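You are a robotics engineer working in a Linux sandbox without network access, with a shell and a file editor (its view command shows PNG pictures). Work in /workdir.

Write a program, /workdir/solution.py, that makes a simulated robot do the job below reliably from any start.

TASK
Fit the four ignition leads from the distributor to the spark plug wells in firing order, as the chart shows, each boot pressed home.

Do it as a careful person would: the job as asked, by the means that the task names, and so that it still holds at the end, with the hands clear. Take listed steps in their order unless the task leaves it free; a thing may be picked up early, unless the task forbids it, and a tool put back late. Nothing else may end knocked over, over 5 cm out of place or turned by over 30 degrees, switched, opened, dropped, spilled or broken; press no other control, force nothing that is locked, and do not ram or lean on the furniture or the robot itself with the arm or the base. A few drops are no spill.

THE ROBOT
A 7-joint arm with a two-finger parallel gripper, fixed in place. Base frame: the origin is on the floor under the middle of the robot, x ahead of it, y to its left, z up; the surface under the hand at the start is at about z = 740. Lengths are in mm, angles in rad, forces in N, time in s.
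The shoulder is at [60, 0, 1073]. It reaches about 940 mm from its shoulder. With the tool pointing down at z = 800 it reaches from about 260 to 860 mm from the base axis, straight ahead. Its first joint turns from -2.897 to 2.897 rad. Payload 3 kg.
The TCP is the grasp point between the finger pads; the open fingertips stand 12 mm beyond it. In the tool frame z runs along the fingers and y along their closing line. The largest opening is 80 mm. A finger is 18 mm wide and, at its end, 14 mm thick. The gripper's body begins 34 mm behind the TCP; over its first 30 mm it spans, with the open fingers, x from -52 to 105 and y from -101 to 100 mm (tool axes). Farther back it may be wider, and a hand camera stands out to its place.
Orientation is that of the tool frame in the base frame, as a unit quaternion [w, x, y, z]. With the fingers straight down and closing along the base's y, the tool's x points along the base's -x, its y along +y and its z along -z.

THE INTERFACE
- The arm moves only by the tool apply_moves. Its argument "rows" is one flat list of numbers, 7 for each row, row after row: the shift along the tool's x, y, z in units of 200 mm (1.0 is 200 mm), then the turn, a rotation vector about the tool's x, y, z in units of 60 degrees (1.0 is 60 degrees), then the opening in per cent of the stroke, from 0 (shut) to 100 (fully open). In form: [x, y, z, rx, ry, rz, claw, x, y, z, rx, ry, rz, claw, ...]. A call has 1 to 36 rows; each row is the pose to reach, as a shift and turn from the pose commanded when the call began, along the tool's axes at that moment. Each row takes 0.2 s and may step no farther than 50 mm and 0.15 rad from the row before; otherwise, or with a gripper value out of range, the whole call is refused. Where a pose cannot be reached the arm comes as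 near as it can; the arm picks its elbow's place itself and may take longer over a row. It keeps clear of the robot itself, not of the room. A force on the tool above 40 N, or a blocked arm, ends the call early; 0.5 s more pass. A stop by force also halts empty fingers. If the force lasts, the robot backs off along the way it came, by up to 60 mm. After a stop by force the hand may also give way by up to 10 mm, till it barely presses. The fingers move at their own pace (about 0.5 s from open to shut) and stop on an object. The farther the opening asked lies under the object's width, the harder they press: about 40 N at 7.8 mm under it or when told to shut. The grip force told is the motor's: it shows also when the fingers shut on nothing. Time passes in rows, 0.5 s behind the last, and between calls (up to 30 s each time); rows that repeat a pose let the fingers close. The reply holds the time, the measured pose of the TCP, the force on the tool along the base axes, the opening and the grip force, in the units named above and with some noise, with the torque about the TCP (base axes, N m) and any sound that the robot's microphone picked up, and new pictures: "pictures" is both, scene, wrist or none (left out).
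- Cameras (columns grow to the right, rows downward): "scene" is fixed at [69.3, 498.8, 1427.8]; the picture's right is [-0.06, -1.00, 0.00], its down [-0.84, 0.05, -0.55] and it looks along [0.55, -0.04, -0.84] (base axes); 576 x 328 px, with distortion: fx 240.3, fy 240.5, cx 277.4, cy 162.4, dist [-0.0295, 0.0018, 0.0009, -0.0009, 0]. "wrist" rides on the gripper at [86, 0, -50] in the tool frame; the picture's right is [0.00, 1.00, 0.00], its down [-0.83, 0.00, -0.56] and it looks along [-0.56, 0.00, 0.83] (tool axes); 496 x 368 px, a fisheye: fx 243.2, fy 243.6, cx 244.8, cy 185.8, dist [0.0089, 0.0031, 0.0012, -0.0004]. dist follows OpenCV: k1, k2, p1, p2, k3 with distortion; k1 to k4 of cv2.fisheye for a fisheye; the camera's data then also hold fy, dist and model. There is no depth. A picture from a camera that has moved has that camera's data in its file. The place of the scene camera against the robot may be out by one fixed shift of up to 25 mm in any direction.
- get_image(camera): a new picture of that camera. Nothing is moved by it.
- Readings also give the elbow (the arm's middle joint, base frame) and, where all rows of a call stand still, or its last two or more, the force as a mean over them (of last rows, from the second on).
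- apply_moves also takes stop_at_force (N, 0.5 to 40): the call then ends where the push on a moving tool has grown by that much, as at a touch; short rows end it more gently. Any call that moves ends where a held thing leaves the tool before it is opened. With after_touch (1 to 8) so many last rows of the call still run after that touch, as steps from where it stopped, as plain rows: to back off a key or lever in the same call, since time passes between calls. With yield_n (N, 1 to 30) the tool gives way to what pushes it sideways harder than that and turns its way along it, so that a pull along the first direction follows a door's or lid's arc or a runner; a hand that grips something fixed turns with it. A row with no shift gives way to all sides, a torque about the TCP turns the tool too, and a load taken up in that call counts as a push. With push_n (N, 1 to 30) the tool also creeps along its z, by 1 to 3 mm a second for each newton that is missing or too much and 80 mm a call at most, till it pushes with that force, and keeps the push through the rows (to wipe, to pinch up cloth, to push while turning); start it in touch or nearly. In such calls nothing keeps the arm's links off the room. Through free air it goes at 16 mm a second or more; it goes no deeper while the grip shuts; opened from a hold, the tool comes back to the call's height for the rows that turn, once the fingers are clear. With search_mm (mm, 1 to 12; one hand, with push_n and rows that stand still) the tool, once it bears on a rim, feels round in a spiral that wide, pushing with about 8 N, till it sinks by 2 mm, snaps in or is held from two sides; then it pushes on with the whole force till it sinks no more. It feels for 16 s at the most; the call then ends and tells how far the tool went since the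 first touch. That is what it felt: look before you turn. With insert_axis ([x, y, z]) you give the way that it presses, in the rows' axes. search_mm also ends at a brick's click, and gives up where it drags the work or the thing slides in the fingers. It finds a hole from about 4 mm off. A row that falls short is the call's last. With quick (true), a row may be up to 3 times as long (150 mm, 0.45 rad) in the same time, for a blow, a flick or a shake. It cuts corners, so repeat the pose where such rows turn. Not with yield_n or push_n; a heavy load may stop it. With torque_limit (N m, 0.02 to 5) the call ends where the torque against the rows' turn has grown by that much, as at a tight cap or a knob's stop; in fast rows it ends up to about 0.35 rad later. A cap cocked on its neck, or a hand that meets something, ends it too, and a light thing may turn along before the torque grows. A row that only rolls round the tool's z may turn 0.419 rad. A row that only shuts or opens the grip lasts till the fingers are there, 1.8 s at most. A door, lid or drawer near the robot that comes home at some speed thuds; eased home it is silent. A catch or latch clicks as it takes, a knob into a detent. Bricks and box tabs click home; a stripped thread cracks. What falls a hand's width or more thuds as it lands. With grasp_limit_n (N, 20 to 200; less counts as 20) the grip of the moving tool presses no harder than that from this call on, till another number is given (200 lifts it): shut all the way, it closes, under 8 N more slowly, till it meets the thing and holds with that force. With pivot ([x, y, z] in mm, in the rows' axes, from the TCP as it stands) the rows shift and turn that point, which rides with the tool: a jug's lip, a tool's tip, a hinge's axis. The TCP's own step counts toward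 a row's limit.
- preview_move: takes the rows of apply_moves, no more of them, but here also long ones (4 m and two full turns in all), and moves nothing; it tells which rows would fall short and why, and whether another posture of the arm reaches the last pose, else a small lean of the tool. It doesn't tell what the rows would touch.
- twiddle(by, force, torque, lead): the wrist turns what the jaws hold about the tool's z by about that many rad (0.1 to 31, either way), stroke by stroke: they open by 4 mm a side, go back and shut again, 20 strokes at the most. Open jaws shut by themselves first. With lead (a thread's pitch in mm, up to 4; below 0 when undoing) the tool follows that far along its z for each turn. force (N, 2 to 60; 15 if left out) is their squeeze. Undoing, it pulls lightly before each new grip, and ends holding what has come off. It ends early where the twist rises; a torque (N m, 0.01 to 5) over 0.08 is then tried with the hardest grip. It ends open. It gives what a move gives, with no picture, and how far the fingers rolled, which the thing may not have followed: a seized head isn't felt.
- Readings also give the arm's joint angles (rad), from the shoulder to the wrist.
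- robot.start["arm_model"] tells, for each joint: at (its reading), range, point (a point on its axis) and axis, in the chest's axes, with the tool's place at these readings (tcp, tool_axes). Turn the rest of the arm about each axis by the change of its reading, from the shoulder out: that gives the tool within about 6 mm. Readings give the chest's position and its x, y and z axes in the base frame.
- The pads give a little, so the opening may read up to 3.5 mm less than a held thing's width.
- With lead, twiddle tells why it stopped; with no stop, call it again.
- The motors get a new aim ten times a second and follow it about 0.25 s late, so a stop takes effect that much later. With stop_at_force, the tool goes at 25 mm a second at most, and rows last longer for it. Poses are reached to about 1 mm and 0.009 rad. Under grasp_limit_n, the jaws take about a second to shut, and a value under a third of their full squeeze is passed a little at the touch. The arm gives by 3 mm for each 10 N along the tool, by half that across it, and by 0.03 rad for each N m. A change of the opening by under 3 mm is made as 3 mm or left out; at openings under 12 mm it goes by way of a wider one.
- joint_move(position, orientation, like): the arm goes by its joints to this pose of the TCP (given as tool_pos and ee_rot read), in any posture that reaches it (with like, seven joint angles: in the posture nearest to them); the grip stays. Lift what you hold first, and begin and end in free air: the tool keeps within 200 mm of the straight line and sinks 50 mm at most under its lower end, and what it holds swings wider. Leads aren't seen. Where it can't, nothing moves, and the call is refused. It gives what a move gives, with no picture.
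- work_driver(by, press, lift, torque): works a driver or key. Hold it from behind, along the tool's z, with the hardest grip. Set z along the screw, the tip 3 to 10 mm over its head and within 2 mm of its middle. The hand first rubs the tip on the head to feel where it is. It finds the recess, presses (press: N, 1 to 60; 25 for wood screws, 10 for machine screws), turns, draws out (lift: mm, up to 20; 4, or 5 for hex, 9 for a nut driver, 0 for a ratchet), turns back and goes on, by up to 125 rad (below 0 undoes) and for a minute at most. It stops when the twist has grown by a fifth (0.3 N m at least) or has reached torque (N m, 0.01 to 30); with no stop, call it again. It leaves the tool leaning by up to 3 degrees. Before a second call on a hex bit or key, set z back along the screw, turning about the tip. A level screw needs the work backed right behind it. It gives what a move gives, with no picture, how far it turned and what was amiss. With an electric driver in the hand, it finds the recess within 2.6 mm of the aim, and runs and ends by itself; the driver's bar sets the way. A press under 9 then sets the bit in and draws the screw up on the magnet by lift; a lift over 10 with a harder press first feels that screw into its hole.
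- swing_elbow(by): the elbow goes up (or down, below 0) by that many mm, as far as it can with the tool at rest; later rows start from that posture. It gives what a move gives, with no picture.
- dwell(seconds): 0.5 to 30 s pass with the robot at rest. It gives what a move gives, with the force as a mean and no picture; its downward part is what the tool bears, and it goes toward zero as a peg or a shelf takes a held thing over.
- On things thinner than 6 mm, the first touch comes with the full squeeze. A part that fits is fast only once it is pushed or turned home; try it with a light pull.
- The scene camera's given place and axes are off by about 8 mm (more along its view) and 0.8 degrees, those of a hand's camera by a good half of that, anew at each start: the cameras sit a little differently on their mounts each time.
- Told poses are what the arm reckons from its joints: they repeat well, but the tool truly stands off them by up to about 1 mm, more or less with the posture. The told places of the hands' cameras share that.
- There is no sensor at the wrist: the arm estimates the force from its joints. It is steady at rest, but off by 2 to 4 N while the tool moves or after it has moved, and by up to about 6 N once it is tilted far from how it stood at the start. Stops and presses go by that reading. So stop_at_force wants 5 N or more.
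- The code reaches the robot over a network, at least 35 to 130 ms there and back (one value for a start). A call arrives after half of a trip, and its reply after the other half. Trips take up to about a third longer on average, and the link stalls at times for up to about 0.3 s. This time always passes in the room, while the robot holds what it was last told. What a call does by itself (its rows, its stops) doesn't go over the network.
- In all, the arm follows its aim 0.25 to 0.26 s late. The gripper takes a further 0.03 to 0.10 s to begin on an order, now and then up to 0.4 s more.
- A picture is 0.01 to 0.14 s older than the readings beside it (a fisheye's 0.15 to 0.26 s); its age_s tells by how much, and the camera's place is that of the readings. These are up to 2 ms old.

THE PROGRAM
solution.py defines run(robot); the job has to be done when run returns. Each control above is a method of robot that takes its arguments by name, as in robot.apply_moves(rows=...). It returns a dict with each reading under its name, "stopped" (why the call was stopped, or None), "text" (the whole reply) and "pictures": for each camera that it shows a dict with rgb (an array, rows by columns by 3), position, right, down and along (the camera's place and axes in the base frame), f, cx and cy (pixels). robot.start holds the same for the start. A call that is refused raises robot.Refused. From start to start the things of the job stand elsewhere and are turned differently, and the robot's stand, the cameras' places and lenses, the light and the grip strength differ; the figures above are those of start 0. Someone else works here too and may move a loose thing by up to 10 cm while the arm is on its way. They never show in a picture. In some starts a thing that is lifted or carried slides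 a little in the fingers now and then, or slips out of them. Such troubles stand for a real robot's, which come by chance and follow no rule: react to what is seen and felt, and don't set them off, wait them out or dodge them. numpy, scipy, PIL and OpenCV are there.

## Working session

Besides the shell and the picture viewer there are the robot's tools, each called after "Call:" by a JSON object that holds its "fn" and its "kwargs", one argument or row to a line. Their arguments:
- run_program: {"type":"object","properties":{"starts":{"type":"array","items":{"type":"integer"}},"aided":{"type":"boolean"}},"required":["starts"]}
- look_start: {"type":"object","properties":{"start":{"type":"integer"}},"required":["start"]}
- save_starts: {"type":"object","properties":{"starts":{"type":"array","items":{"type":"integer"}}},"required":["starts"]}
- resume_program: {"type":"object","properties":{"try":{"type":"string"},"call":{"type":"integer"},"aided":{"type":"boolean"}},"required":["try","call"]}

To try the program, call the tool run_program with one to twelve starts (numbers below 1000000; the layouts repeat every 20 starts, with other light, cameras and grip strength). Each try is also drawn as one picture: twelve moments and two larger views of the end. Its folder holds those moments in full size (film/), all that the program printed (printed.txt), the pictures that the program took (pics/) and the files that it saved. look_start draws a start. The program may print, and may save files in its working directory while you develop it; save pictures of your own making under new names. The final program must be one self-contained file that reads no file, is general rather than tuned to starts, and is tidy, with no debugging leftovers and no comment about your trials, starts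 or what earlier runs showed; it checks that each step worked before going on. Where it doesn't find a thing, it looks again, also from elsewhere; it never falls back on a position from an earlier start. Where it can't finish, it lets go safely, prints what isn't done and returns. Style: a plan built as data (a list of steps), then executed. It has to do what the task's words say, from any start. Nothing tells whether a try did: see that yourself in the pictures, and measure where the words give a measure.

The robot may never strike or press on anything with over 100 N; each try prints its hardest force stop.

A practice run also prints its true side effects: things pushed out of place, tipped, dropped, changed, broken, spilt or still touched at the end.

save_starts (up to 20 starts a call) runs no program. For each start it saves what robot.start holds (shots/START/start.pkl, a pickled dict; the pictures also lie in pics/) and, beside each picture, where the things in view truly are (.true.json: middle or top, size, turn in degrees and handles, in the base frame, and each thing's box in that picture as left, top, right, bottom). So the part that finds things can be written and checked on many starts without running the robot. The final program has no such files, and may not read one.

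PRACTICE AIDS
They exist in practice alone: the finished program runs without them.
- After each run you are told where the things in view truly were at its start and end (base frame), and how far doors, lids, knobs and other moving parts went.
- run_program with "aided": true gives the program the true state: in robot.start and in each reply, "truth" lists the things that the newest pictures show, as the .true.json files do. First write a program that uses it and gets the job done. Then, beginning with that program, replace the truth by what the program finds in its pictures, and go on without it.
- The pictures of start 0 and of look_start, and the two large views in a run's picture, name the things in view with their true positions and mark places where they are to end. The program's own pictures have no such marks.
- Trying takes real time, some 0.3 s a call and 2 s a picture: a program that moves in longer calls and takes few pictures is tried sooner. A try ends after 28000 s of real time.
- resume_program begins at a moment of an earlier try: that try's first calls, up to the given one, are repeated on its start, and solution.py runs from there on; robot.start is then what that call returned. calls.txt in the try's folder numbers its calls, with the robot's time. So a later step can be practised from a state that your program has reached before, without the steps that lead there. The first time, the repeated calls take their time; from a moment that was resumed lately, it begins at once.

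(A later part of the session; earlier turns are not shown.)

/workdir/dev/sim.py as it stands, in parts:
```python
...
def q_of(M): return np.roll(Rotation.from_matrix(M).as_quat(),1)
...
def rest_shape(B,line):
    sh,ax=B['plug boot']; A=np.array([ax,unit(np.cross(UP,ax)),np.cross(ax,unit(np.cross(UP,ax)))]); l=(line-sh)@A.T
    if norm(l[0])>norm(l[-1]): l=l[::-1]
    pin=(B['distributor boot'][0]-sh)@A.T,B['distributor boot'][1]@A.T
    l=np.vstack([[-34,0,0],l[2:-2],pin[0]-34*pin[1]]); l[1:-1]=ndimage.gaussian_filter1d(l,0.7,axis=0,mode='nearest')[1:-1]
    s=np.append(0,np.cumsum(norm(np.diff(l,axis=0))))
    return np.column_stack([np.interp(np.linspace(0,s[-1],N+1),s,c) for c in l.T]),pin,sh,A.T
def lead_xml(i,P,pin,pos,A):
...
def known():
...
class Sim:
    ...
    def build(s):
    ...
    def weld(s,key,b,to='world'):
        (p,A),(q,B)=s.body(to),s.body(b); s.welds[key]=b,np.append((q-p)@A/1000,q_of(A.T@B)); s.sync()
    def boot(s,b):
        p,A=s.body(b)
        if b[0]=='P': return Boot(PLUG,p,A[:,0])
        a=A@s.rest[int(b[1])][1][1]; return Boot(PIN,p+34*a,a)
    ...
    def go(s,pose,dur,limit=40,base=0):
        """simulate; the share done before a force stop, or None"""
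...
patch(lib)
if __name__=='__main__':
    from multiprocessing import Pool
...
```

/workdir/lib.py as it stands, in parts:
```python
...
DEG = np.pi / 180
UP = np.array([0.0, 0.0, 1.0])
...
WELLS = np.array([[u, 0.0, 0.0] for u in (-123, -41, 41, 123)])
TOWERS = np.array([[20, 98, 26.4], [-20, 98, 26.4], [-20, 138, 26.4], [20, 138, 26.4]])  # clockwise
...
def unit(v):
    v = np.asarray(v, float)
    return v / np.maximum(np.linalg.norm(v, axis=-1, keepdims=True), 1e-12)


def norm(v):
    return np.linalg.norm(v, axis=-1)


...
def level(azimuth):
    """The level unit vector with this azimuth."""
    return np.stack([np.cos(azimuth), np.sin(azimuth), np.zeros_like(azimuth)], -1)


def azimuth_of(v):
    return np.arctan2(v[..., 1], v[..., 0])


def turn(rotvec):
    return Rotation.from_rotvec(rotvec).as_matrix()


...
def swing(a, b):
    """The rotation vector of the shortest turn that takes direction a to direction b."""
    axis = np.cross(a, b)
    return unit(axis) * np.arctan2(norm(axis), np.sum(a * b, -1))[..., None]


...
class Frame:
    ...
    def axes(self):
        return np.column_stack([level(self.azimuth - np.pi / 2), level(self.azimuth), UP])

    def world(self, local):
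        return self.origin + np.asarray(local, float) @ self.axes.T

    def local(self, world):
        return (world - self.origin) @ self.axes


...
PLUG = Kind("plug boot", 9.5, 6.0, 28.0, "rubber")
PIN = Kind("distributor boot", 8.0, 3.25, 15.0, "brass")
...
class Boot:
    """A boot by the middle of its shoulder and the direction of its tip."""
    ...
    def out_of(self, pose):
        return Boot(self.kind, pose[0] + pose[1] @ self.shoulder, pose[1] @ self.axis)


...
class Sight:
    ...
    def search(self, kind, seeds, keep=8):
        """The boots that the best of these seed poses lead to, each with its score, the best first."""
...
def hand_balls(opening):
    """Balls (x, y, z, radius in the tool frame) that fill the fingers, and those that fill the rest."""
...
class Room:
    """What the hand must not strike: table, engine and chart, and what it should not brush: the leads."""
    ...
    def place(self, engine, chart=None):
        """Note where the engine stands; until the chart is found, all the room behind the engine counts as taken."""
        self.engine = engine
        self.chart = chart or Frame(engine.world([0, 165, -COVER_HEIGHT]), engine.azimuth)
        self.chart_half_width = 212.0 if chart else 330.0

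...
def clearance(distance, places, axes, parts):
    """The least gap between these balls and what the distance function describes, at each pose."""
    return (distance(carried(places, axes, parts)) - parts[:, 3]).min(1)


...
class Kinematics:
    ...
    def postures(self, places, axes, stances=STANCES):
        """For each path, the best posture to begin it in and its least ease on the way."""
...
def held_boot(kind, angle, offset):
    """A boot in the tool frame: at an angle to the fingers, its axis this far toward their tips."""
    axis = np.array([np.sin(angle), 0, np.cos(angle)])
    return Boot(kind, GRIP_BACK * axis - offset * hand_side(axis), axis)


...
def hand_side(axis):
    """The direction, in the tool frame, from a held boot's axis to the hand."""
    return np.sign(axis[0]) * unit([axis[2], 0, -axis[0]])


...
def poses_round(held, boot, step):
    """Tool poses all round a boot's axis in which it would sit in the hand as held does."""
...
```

View /workdir/tmp/v.png

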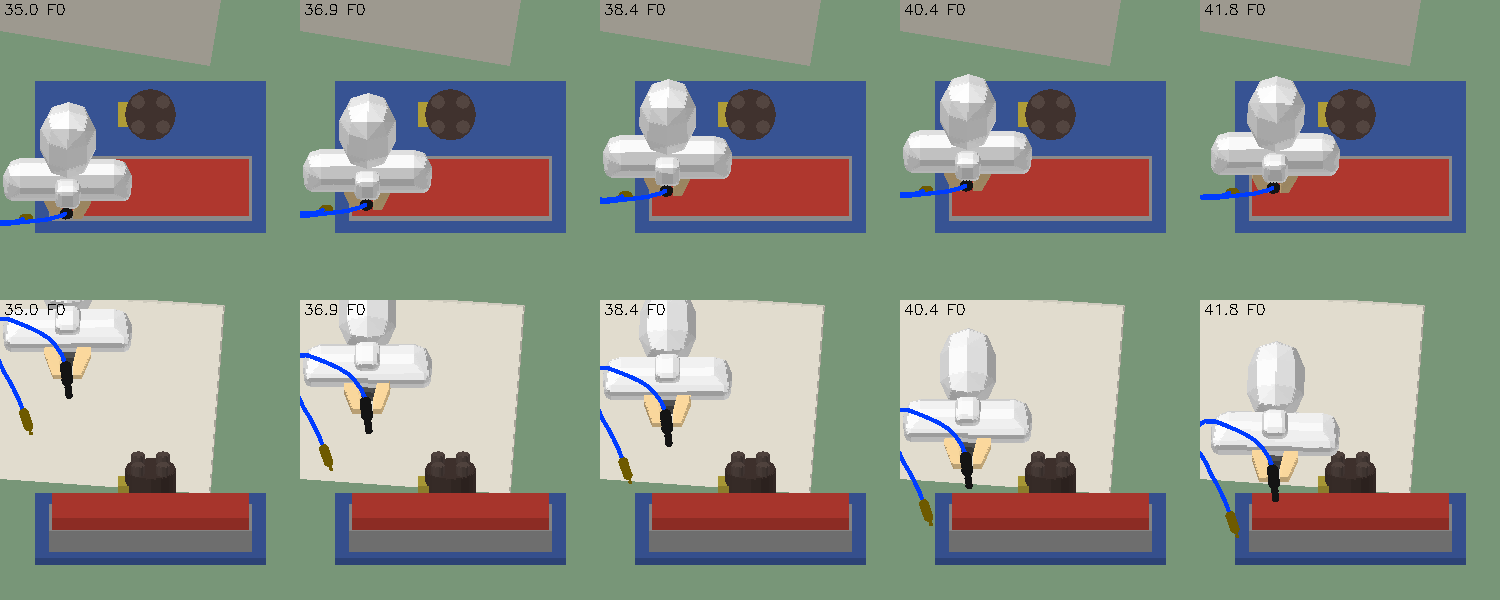

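```bash
cd /workdir/dev && cat > arch.py <<'E'
from sim import *
K=known()
def shape(s,k): return rest_shape(*K[s]['leads'][k])
def arch_of(R,dist,fp,fd):
    P,pin,_,_=R
    def frame(az): s=level(az); return np.column_stack([-UP,s,np.cross(-UP,s)])
    x=f'<mujoco><option timestep="{DT}" integrator="implicitfast" viscosity="0.02"/><default><equality solref="0.008 1" solimp="0.999 0.9999 0.001"/><default class="l"/></default><worldbody><body name="m" mocap="true"/>'+lead_xml(0,P,pin,[0,0,0],frame(fp*DEG)).replace('<freejoint name="j0"/>','')+'</worldbody><equality><weld body1="m" body2="D0" relpose="0 0 0 1 0 0 0" torquescale="0.05"/></equality></mujoco>'
    m=mujoco.MjModel.from_xml_string(x); d=mujoco.MjData(m)
    for t in np.append(np.linspace(0,1,300),[1]*500):
        d.mocap_pos[0]=((46+t*(dist-46))*level(fp*DEG*(1-t))+(34+26*t)*UP)/1000; d.mocap_quat[0]=q_of(frame((fp+t*(fd-fp))*DEG)); mujoco.mj_step(m,d)
    return d.xpos[3:]*1000
if __name__=='__main__':
  for name,R in (('plain',shape(8,0)),('minus',shape(9,2)),('plus',shape(9,3))):
    for dist in (173,115,199)[:3 if name=='plain' else 1]:
        print(name,dist,'rows: plug twist; cols: pin twist -90..135; lateral at 1/4,1/2,3/4 and top')
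        for fp in (-90,-45,0,45):
            print(f'{fp:4d}',*[(lambda l:f'{l[5,1]:4.0f}{l[9,1]:4.0f}{l[13,1]:4.0f} z{l[:,2].max():.0f}|')(arch_of(R,dist,fp,fd)) for fd in (-90,-45,0,45,90,135)])
E
time python arch.py
```

```text
plain 173 rows: plug twist; cols: pin twist -90..135; lateral at 1/4,1/2,3/4 and top
 -90   15   3 -12 z177|   18  17  -2 z178|   20  29   7 z178|   22  38  15 z176|   22  46  21 z174|   23  55  26 z168|
 -45    9 -10 -14 z178|   12   4  -4 z180|   15  17   6 z181|   16  27  14 z179|   17  37  21 z176|   19  49  26 z170|
   0    1 -23 -16 z176|    4  -9  -6 z180|    6   4   4 z181|    7  15  13 z181|    9  27  20 z178|   11  40  25 z172|
  45  -10 -37 -18 z172|   -7 -24  -9 z177|   -5 -11   1 z180|   -4   1  10 z180|   -2  13  17 z178|    1  28  22 z173|
plain 115 rows: plug twist; cols: pin twist -90..135; lateral at 1/4,1/2,3/4 and top
 -90   18   6 -14 z188|   20  14  -6 z189|   20  20   1 z190|   18  23   8 z191|   16  25  13 z191|   14  29  18 z189|
 -45   14  -2 -14 z189|   15   6  -5 z191|   14  12   3 z191|   13  17  10 z192|   11  21  16 z191|   10  28  21 z189|
   0    7 -11 -14 z189|    7  -3  -5 z191|    6   3   4 z192|    4   9  12 z192|    3  15  18 z190|    3  24  23 z187|
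  45   -3 -22 -14 z189|   -4 -14  -5 z190|   -5  -7   4 z191|   -6  -1  12 z191|   -7   6  17 z190|   -6  17  22 z186|
plain 199 rows: plug twist; cols: pin twist -90..135; lateral at 1/4,1/2,3/4 and top
 -90   13   3 -10 z170|   17  19  -0 z170|   20  32   9 z169|   22  43  17 z166|   24  53  23 z162|   26  62  28 z154|
 -45    7 -12 -13 z170|   11   4  -3 z172|   14  19   7 z172|   17  31  15 z170|   19  43  22 z166|   22  55  26 z158|
   0   -1 -27 -16 z167|    3 -11  -6 z172|    6   4   4 z173|    8  17  13 z172|   11  31  19 z169|   14  45  24 z161|
  45  -12 -42 -19 z162|   -8 -27 -10 z168|   -5 -13   0 z171|   -2   1   9 z172|    0  15  16 z170|    4  31  21 z164|
minus 173 rows: plug twist; cols: pin twist -90..135; lateral at 1/4,1/2,3/4 and top
 -90   47  53  39 z154|   47  56  34 z155|   43  50  23 z159|   37  42  10 z163|   31  39  -1 z162|   33  51  -2 z152|
 -45   40  35  34 z163|   38  37  28 z165|   32  30  16 z167|   23  22   3 z169|   18  21  -7 z168|   21  35  -7 z162|
   0   17   3  23 z167|   14   4  17 z169|    5  -3   4 z170|   -3 -10  -9 z170|   -8 -10 -18 z169|   -3   7 -17 z168|
  45  -12 -30  11 z159|  -16 -29   4 z163|  -24 -36  -9 z163|  -31 -41 -21 z162|  -33 -40 -29 z162|  -28 -23 -28 z163|
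plus 173 rows: plug twist; cols: pin twist -90..135; lateral at 1/4,1/2,3/4 and top
 -90  -19 -52 -47 z163|  -13 -32 -34 z174|   -2   0  -7 z184|    8  31  21 z180|   13  48  35 z170|   12  53  37 z165|
 -45  -18 -56 -47 z161|  -11 -35 -32 z174|    0  -1  -2 z184|   11  32  27 z178|   16  51  41 z168|   17  58  42 z162|
   0  -13 -53 -43 z162|   -6 -31 -25 z176|    5   4   6 z183|   16  38  34 z175|   22  57  46 z165|   22  64  47 z156|
  45  -10 -50 -37 z164|   -3 -28 -18 z177|    9   7  14 z183|   19  40  39 z172|   24  58  49 z162|   24  66  48 z154|
real	0m22.960s
user	0m22.877s
sys	0m0.044s
```

```bash
cd /workdir/dev && cat > feas.py <<'E'
from sim import *
rows=[]
for n in range(20):
    s=Sim(n); room=Room(); room.place(s.E,s.C); K=s.K; o=[]
    for t in eval(sys.argv[1]):
      seat=Boot(PIN,s.E.world(TOWERS[t]),-UP)
      for a in eval(sys.argv[2]):
        held=held_boot(PIN,a*DEG,2); places,axes=poses_round(held,seat,15)
        A=np.round(azimuth_of(axes@hand_side(held.axis)@s.E.axes)/DEG+30)%360-30; k=np.argsort(A)[:16]; places,axes=places[k],axes[k]
        q,ease=K.postures(places[:,None],axes[:,None]); gap=clearance(room.solid_distance,places,axes,hand_balls(22)[1])
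        o.append(''.join('.' if e<0 else 'c' if g<3 else '#' if e>.15 else '+' if e>.08 else '-' for e,g in zip(ease,gap)))
    l=s.E.local(K.shoulder); rows.append((norm(l[:2]-[0,118]),f'{n:2d}{"*" if n in known() else " "} {l[0]:5.0f}{l[1]:5.0f} '+' '.join(o)))
print('A=-30..195 by 15'); print(*[r[1] for r in sorted(rows)],sep='\n')
E
python feas.py "(2,)" "(40,50,65,-45,-60,-75)";python feas.py "(1,)" "(40,50,65,-45,-60,-75)"
```

```text
A=-30..195 by 15
 8*    49 -462 #####ccccc###### #####cccccc##### ####ccc....c+##- #####ccccc###### c###ccc....c#### cccccc......c###
 0*    53 -462 #######ccc###### ######ccccc##### #####cc....cc##- #######cccc##### #####cc....c#### ccc#cc......c###
 7*    53 -463 ######cccccc#### ######cccccc#### #####cc....cc##- ######cccccc#### #####cc....cc### ccc#cc......cc##
 9*    67 -462 #######cccc##### ######cccccc#### #####cc.....c##- #######cccc##### #####cc....c#### ccc#cc......c###
16     75 -468 ####ccccccc##### ####ccccccc##### ###ccc.....c+#+- ####cccccc###### ###ccc....cc#### ccccc.......####
 2     31 -482 ################ ######cc..###### ####cc......+#+- ################ #####c.....##### ccc#c.......####
13    175 -460 ################ ######c...-#+### ####cc......+#+- ########+####### #####c......#### cc#cc.......+###
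 6     51 -511 ######cc..##+### #####c......-### ####c........++- ######c....##### #####c......#### ccc#c........###
15*    51 -512 ########..##+### #####c......-### ####c........++- ######c....##### c###cc......#### ccc#c........###
10     51 -513 ########..##+### ######......-### #####........++- #######....##### c####c......+### cc#c........####
17      2 -523 ######...+#+#### #####......+#### ####........+++# #####.....###### ####.......##### cc#.........####
 5*   153 -512 #######.....+### ######.......+## #####.........#- #######.....#### #####c.......### ccc##.........##
19    136 -529 ######.....-#### ####c.......+### ####c.........+- #####.......#### ###c.........### cccc.........###
14     67 -560 #####-......-### #####........### ####..........-+ #####........### ####.........-## ccc#..........##
 3*   103 -563 #####........### #####........+## ####..........-+ #####........### ####..........## cccc..........##
18     96 -568 #####........### #####........-## ####..........-+ #####........### ####..........## cccc..........##
 1*   154 -562 #####........+## #####.........## ####..........-+ #####.........## ####-.........## ccc#...........#
 4*    51 -613 ####..........## ###+..........## ###............# ####..........## ###...........+# ccc............#
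12     83 -613 ####..........## ####..........## ###............# ####..........## ###............# ccc............#
11*   154 -613 ####...........# ####...........# ###............+ ####...........# ###............# ccc.............
A=-30..195 by 15
 8*    49 -462 ################ cc####cccc#####c cc##ccccccc####c #######c######## #####cccccc##### ##ccccc....c####
 0*    53 -462 ################ cc#####ccc#####c cc###ccccccc###c ################ ####c#ccccc##### ##ccccc....c####
 7*    53 -463 ################ cc#####cccc####c cc###cccccccc##c ########cc###### ####c#cccccc#### ##ccccc....cc###
 9*    67 -462 ################ cc#####ccc#####c cc####ccc.cc###c ################ ######cccccc#### ##ccccc....cc###
16     75 -468 ################ c####ccccc####+c c###ccc..cc#+#cc ######ccc####### ####ccccccc##### #ccccc.....c####
 2     31 -482 ################ c##############c cc###cc...+####c ################ ####cccc.c###### ##cccc.....#####
13    175 -460 ################ c##############c c####cc....#+#cc ################ ####cccc..###### #ccccc......####
 6     51 -511 ################ cc#####ccc#####c cc###c......-#+c ################ #####cc....##### ##cccc......####
15*    51 -512 ################ cc######--#####c cc###c......-#+c ################ #####cc....##### ##cccc......####
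10     51 -513 ################ cc######--#####c cc####......-##c ################ #####cc....##### #cccc......#####
17      2 -523 ################ c#####+..######c c###c......+#+cc ################ ####c.....###### #ccc.......#####
 5*   153 -512 ################ cc#####+...-###c cc####.......-#c ########+.+##### ######c.....-### ##cccc.......###
19    136 -529 ################ c#####.....+##cc cc###c.......-#c #######...###### ####c.......#### #cccc.......+###
14     67 -560 #######....#+### cc####......-##c cc###........++c ######-....-#### ####c........### ##ccc........###
 3*   103 -563 #######....++### cc####.......##c cc###........-+c ######......#### ####c........### ##ccc.........##
18     96 -568 #######....--### cc####.......##c cc###........-+c ######......#### ####c........### ##ccc.........##
 1*   154 -562 #######.....-### cc####.......+#c cc###.........+c ######.......### ####c.........## ##ccc.........##
 4*    51 -613 #####........### cc##-........##c cc##..........+c #####........### ####..........## ##cc..........##
12     83 -613 #####........### cc##+........-#c cc##..........+c #####........### ####..........## ##cc..........##
11*   154 -613 #####.........## cc###.........#c cc##...........c #####.........## ####...........# ##cc...........#
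```

```bash
cd /workdir/dev && cat > land2.py <<'E'
from sim import *
def one(job,gain,bias,hover,out,alpha=45,keep=0):
    n,i=job; s=Sim(n); E=s.E; P,pin,_,_=s.rest[i]
    held=held_boot(PLUG,alpha*DEG,4); seat=Boot(PLUG,E.world(WELLS[2]),-UP); pl,ax=poses_round(held,seat,3); k=(ax@hand_side(held.axis)@E.axes[:,1]).argmin(); axes=ax[k]
    A=np.column_stack([-UP,E.axes[:,0],-E.axes[:,1]])
    c=unit(A@(P.mean(0)-P[0])); T=turn(gain*swing(c,unit(UP+np.tan(bias*DEG)*A[:,1])))
    at=lambda tip,R:(tip-R@axes@held.tip,R@axes)
    over=seat.shoulder+out*A[:,1]-T@A[:,0]*[1,1,0]*-40
    first=at(over+120*UP,T); b=held.out_of(first)
    s.fk=lambda:first; s.rest[i]=P,pin,b.shoulder,T@A; s.active=[i]; s.m=None; s.build(); s.d.qpos[7:9]=s.d.ctrl[0]=.0096; s.weld('grip',f'P{i}','hand')
    s.go(first,2.5); h=E.local(s.boot(f'D{i}').tip)-E.local(b.tip)
    s.go(at(over+hover*UP,T),2); s.go(at(seat.shoulder+hover*UP,np.eye(3)),1); s.go(at(seat.shoulder+hover*UP,np.eye(3)),2); s.go(at(seat.shoulder-28*UP,np.eye(3)),1.5)
    r=E.local(s.boot(f'D{i}').at(-19))-WELLS[2]
    return round(np.arctan2(c@A[:,1],c[2])/DEG),round(np.arctan2(c@A[:,2],c[2])/DEG),h.round().astype(int).tolist(),r.round().astype(int).tolist()
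JOBS=[(2,2),(3,0),(9,2),(4,1),(8,0),(15,2),(1,0),(7,1),(3,2),(2,0),(0,1),(7,0)]
def row(j):
    o=[one(j,*v) for v in eval(sys.argv[1])]; return f'{j} lean {o[0][:2]} '+' | '.join(f'{x[2]}->{x[3]}' for x in o)
if __name__=='__main__':
    from multiprocessing import Pool
    known()
    with Pool(2) as p: print(*p.map(row,JOBS),sep='\n')
E
time python land2.py "[(0,13,10,0),(1,13,10,0),(1,17,10,5),(0.6,17,10,5)]"
```

```text
(2, 2) lean (14, -3) [59, 13, -64]->[49, 8, 33] | [58, -9, -60]->[47, 1, 33] | [63, -6, -71]->[61, 2, 32] | [62, 0, -68]->[58, 5, 32]
(3, 0) lean (-11, -3) [-43, 14, -37]->[-12, 19, 18] | [50, -12, -36]->[23, 29, 27] | [63, -9, -49]->[36, 18, 29] | [23, -2, -16]->[36, 21, 28]
(9, 2) lean (-8, -3) [25, 5, -5]->[35, 22, 29] | [54, -12, -37]->[22, 30, 20] | [65, -9, -49]->[23, 30, 20] | [31, -9, -19]->[23, 30, 20]
(4, 1) lean (1, -3) [-6, 35, -24]->[11, 19, 26] | [55, -8, -45]->[39, 17, 29] | [65, -6, -58]->[38, 14, 31] | [48, 2, -38]->[36, 11, 33]
(8, 0) lean (16, -3) [58, 9, -63]->[47, 6, 33] | [53, -9, -55]->[45, 0, 33] | [59, -7, -65]->[54, 1, 33] | [59, -1, -64]->[53, 3, 33]
(15, 2) lean (14, -2) [60, 7, -63]->[49, 4, 33] | [59, -5, -61]->[48, 1, 33] | [64, -4, -71]->[62, 2, 32] | [63, 0, -68]->[59, 3, 33]
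(1, 0) lean (25, -3) [66, 8, -90]->[54, 5, 33] | [51, -4, -64]->[50, 3, 33] | [56, -3, -72]->[62, 3, 32] | [59, 2, -79]->[62, 5, 32]
(7, 1) lean (34, -4) [73, 7, -106]->[61, 5, 32] | [48, -8, -66]->[52, 2, 32] | [55, -6, -73]->[63, 2, 32] | [63, 1, -86]->[61, 5, 32]
(3, 2) lean (41, -4) [78, 5, -112]->[62, 4, 32] | [53, -8, -61]->[56, 1, 32] | [59, -6, -69]->[61, 2, 31] | [70, 1, -86]->[68, 4, 31]
(2, 0) lean (17, -3) [58, 8, -67]->[52, 5, 33] | [52, -8, -56]->[46, 1, 33] | [58, -6, -66]->[56, 2, 33] | [58, 0, -66]->[55, 4, 33]
(0, 1) lean (10, 36) [-13, 10, -24]->[4, 21, 30] | [1, 34, -34]->[5, 26, 29] | [17, 50, -53]->[34, 36, 31] | [8, -4, -23]->[4, 28, 19]
(7, 0) lean (29, 36) [52, -57, -69]->[58, -30, 15] | [45, 27, -49]->[62, 10, 33] | [35, 32, -65]->[63, 12, 33] | [50, 13, -71]->[72, -6, 31]
real	0m17.012s
user	0m31.150s
sys	0m0.141s
```

```bash
cd /workdir/dev && cat > sg.py <<'E'
"""sg.py name: the essentials of an offline run"""
import sys,re
for a in sys.argv[1:]:
    print('==',a); D=False
    for l in open(f'/workdir/sims/{a}.txt'):
        w=l.replace('[',' ').replace(']',' ').split()
        if not w: continue
        if w[0]=='STEP' and w[1]=='seat': print(w[3],w[5],w[-1])
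        elif w[0] in('free','TROUBLE','NB','landing') or w[0]=='move' and not re.search(r'-> \[-?\d+, -?\d+, 305',l) or w[0]=='mv' and int(w[6])>5: print(re.sub(r" q \[.*|'|\n|\[[ -.0-9]*\.[ -.0-9]*\] (?=\[)",'',l)[:170])
E
python sg.py a8 a11; python sv.py a8 176 190
```

```text
== a8
first plug 0.00
  move cost 10.96 alpha 40 [246, 48, 305] h-15 t[0, -6] -> [42, -7, 19] h7 t[0, -40]
  landing [90.  8.  0.]
first distributor 46.80
  free [ 0.3  -0.08 -0.95]
  move cost 4.35 alpha 50 [88, 9, 33] h56 t[7, -33] -> [-22, 99, 45] h-128 t[0, -50]
   mv 77.80 [88.  9. 33.] peak 10 (fL, D3) (fR, D3) w 12.80 
second plug 93.50
  move cost 7.98 alpha 40 [-353, -73, 305] h48 t[0, -5] -> [-120, -7, 19] h22 t[0, -40]
  landing [-78.  20.   0.]
second distributor 146.20
  free [ 0.27  0.08 -0.96]
  move cost 8.92 alpha 50 [-89, 27, 32] h-157 t[-18, -53] -> [26, 102, 45] h127 t[0, -50]
   mv 187.90 [ 25. 102.  44.] peak 16 (fL, D1) w 39.50 
   mv 190.20 [ 78. 140.  81.] peak 13 (fL, D1) w 24.00 
third plug 190.20
  move cost 8.70 alpha 40 [368, -81, 305] h-31 t[0, -5] -> [123, -7, 19] h-0 t[0, -40]
  landing [188.   0. -58.]
third distributor 243.10
  free [-0.21  0.05 -0.98]
  move cost 39.62 alpha 30 [187, 8, -26] h115 t[8, -40] -> [-25, 143, 45] h-135 t[0, -30]
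fourth plug 292.10
  move cost 19.14 alpha -70 [-253, -82, 305] h-161 t[0, 10] -> [-42, -7, 19] h172 t[0, 70]
  landing [ 6. 20.  0.]
fourth distributor 342.80
  free [ 0.07  0.14 -0.99]
  move cost 45.01 alpha 60 [-6, -8, 32] h34 t[9, -65] -> [27, 138, 45] h90 t[0, -60]
   mv 383.60 [ 27. 136.  44.] peak 14 (fL, D1) w 23.40 
== a11
first plug 0.00
  move cost 1.20 alpha 40 [304, -62, 305] h-26 t[0, -7] -> [41, -7, 19] h0 t[0, -40]
  landing [90.  4.  0.]
first distributor 47.90
  free [ 0.31  0.   -0.95]
  move cost 9.82 alpha -75 [86, 4, 33] h-100 t[-5, 57] -> [-22, 97, 45] h105 t[0, 75]
  TROUBLE the fingers did not close on the distributor boot alone
first distributor 75.40
  free [ 0.29 -0.01 -0.96]
  move cost 34.93 alpha 40 [88, 0, 35] h57 t[10, -26] -> [-14, 102, 45] h120 t[0, -40]
   mv 106.00 [ 29.  73. 102.] peak 7 (fR, D2) w 24.00 
second plug 106.00
  move cost 27.58 alpha -140 [287, -110, 281] h141 t[0, 4] -> [287, -110, -52] h141 t[0, 50]
  move cost 1.93 alpha 45 [285, -100, 305] h-16 t[0, -8] -> [-120, -7, 19] h23 t[0, -45]
  landing [-188.   -8.  -58.]
second distributor 209.30
  free [ 0.17  0.04 -0.98]
  move cost 54.23 alpha 30 [-186, -30, -26] h-74 t[1, -40] -> [26, 102, 45] h128 t[0, -30]
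   mv 233.20 [-186.  -30.  -26.] peak 6 (bump, c1_14) (bump, c1_15) (fL, D1) w 13.50 
third plug 259.40
  move cost 8.66 alpha 90 [280, -107, 273] h-14 t[0, 0] -> [280, -107, -52] h-14 t[0, 0]
  move cost 0.47 alpha 40 [271, -95, 305] h-23 t[0, -8] -> [122, -7, 19] h-7 t[0, -40]
  landing [188.  -8. -58.]
third distributor 350.40
  free [-0.25  0.09 -0.96]
  TROUBLE the arm has no way to do it
third distributor 388.50
  move cost 16.15 alpha 110 [305, -82, 276] h-16 t[0, -2] -> [305, -82, -58] h-16 t[0, -20]
  move cost 0.53 alpha 40 [297, -76, 305] h-25 t[0, -7] -> [122, -7, 19] h-7 t[0, -40]
  landing [188.  -8. -58.]
  TROUBLE the boot is not home yet
third distributor 487.60
  free [-0.28  0.07 -0.96]
  TROUBLE the arm has no way to do it
```

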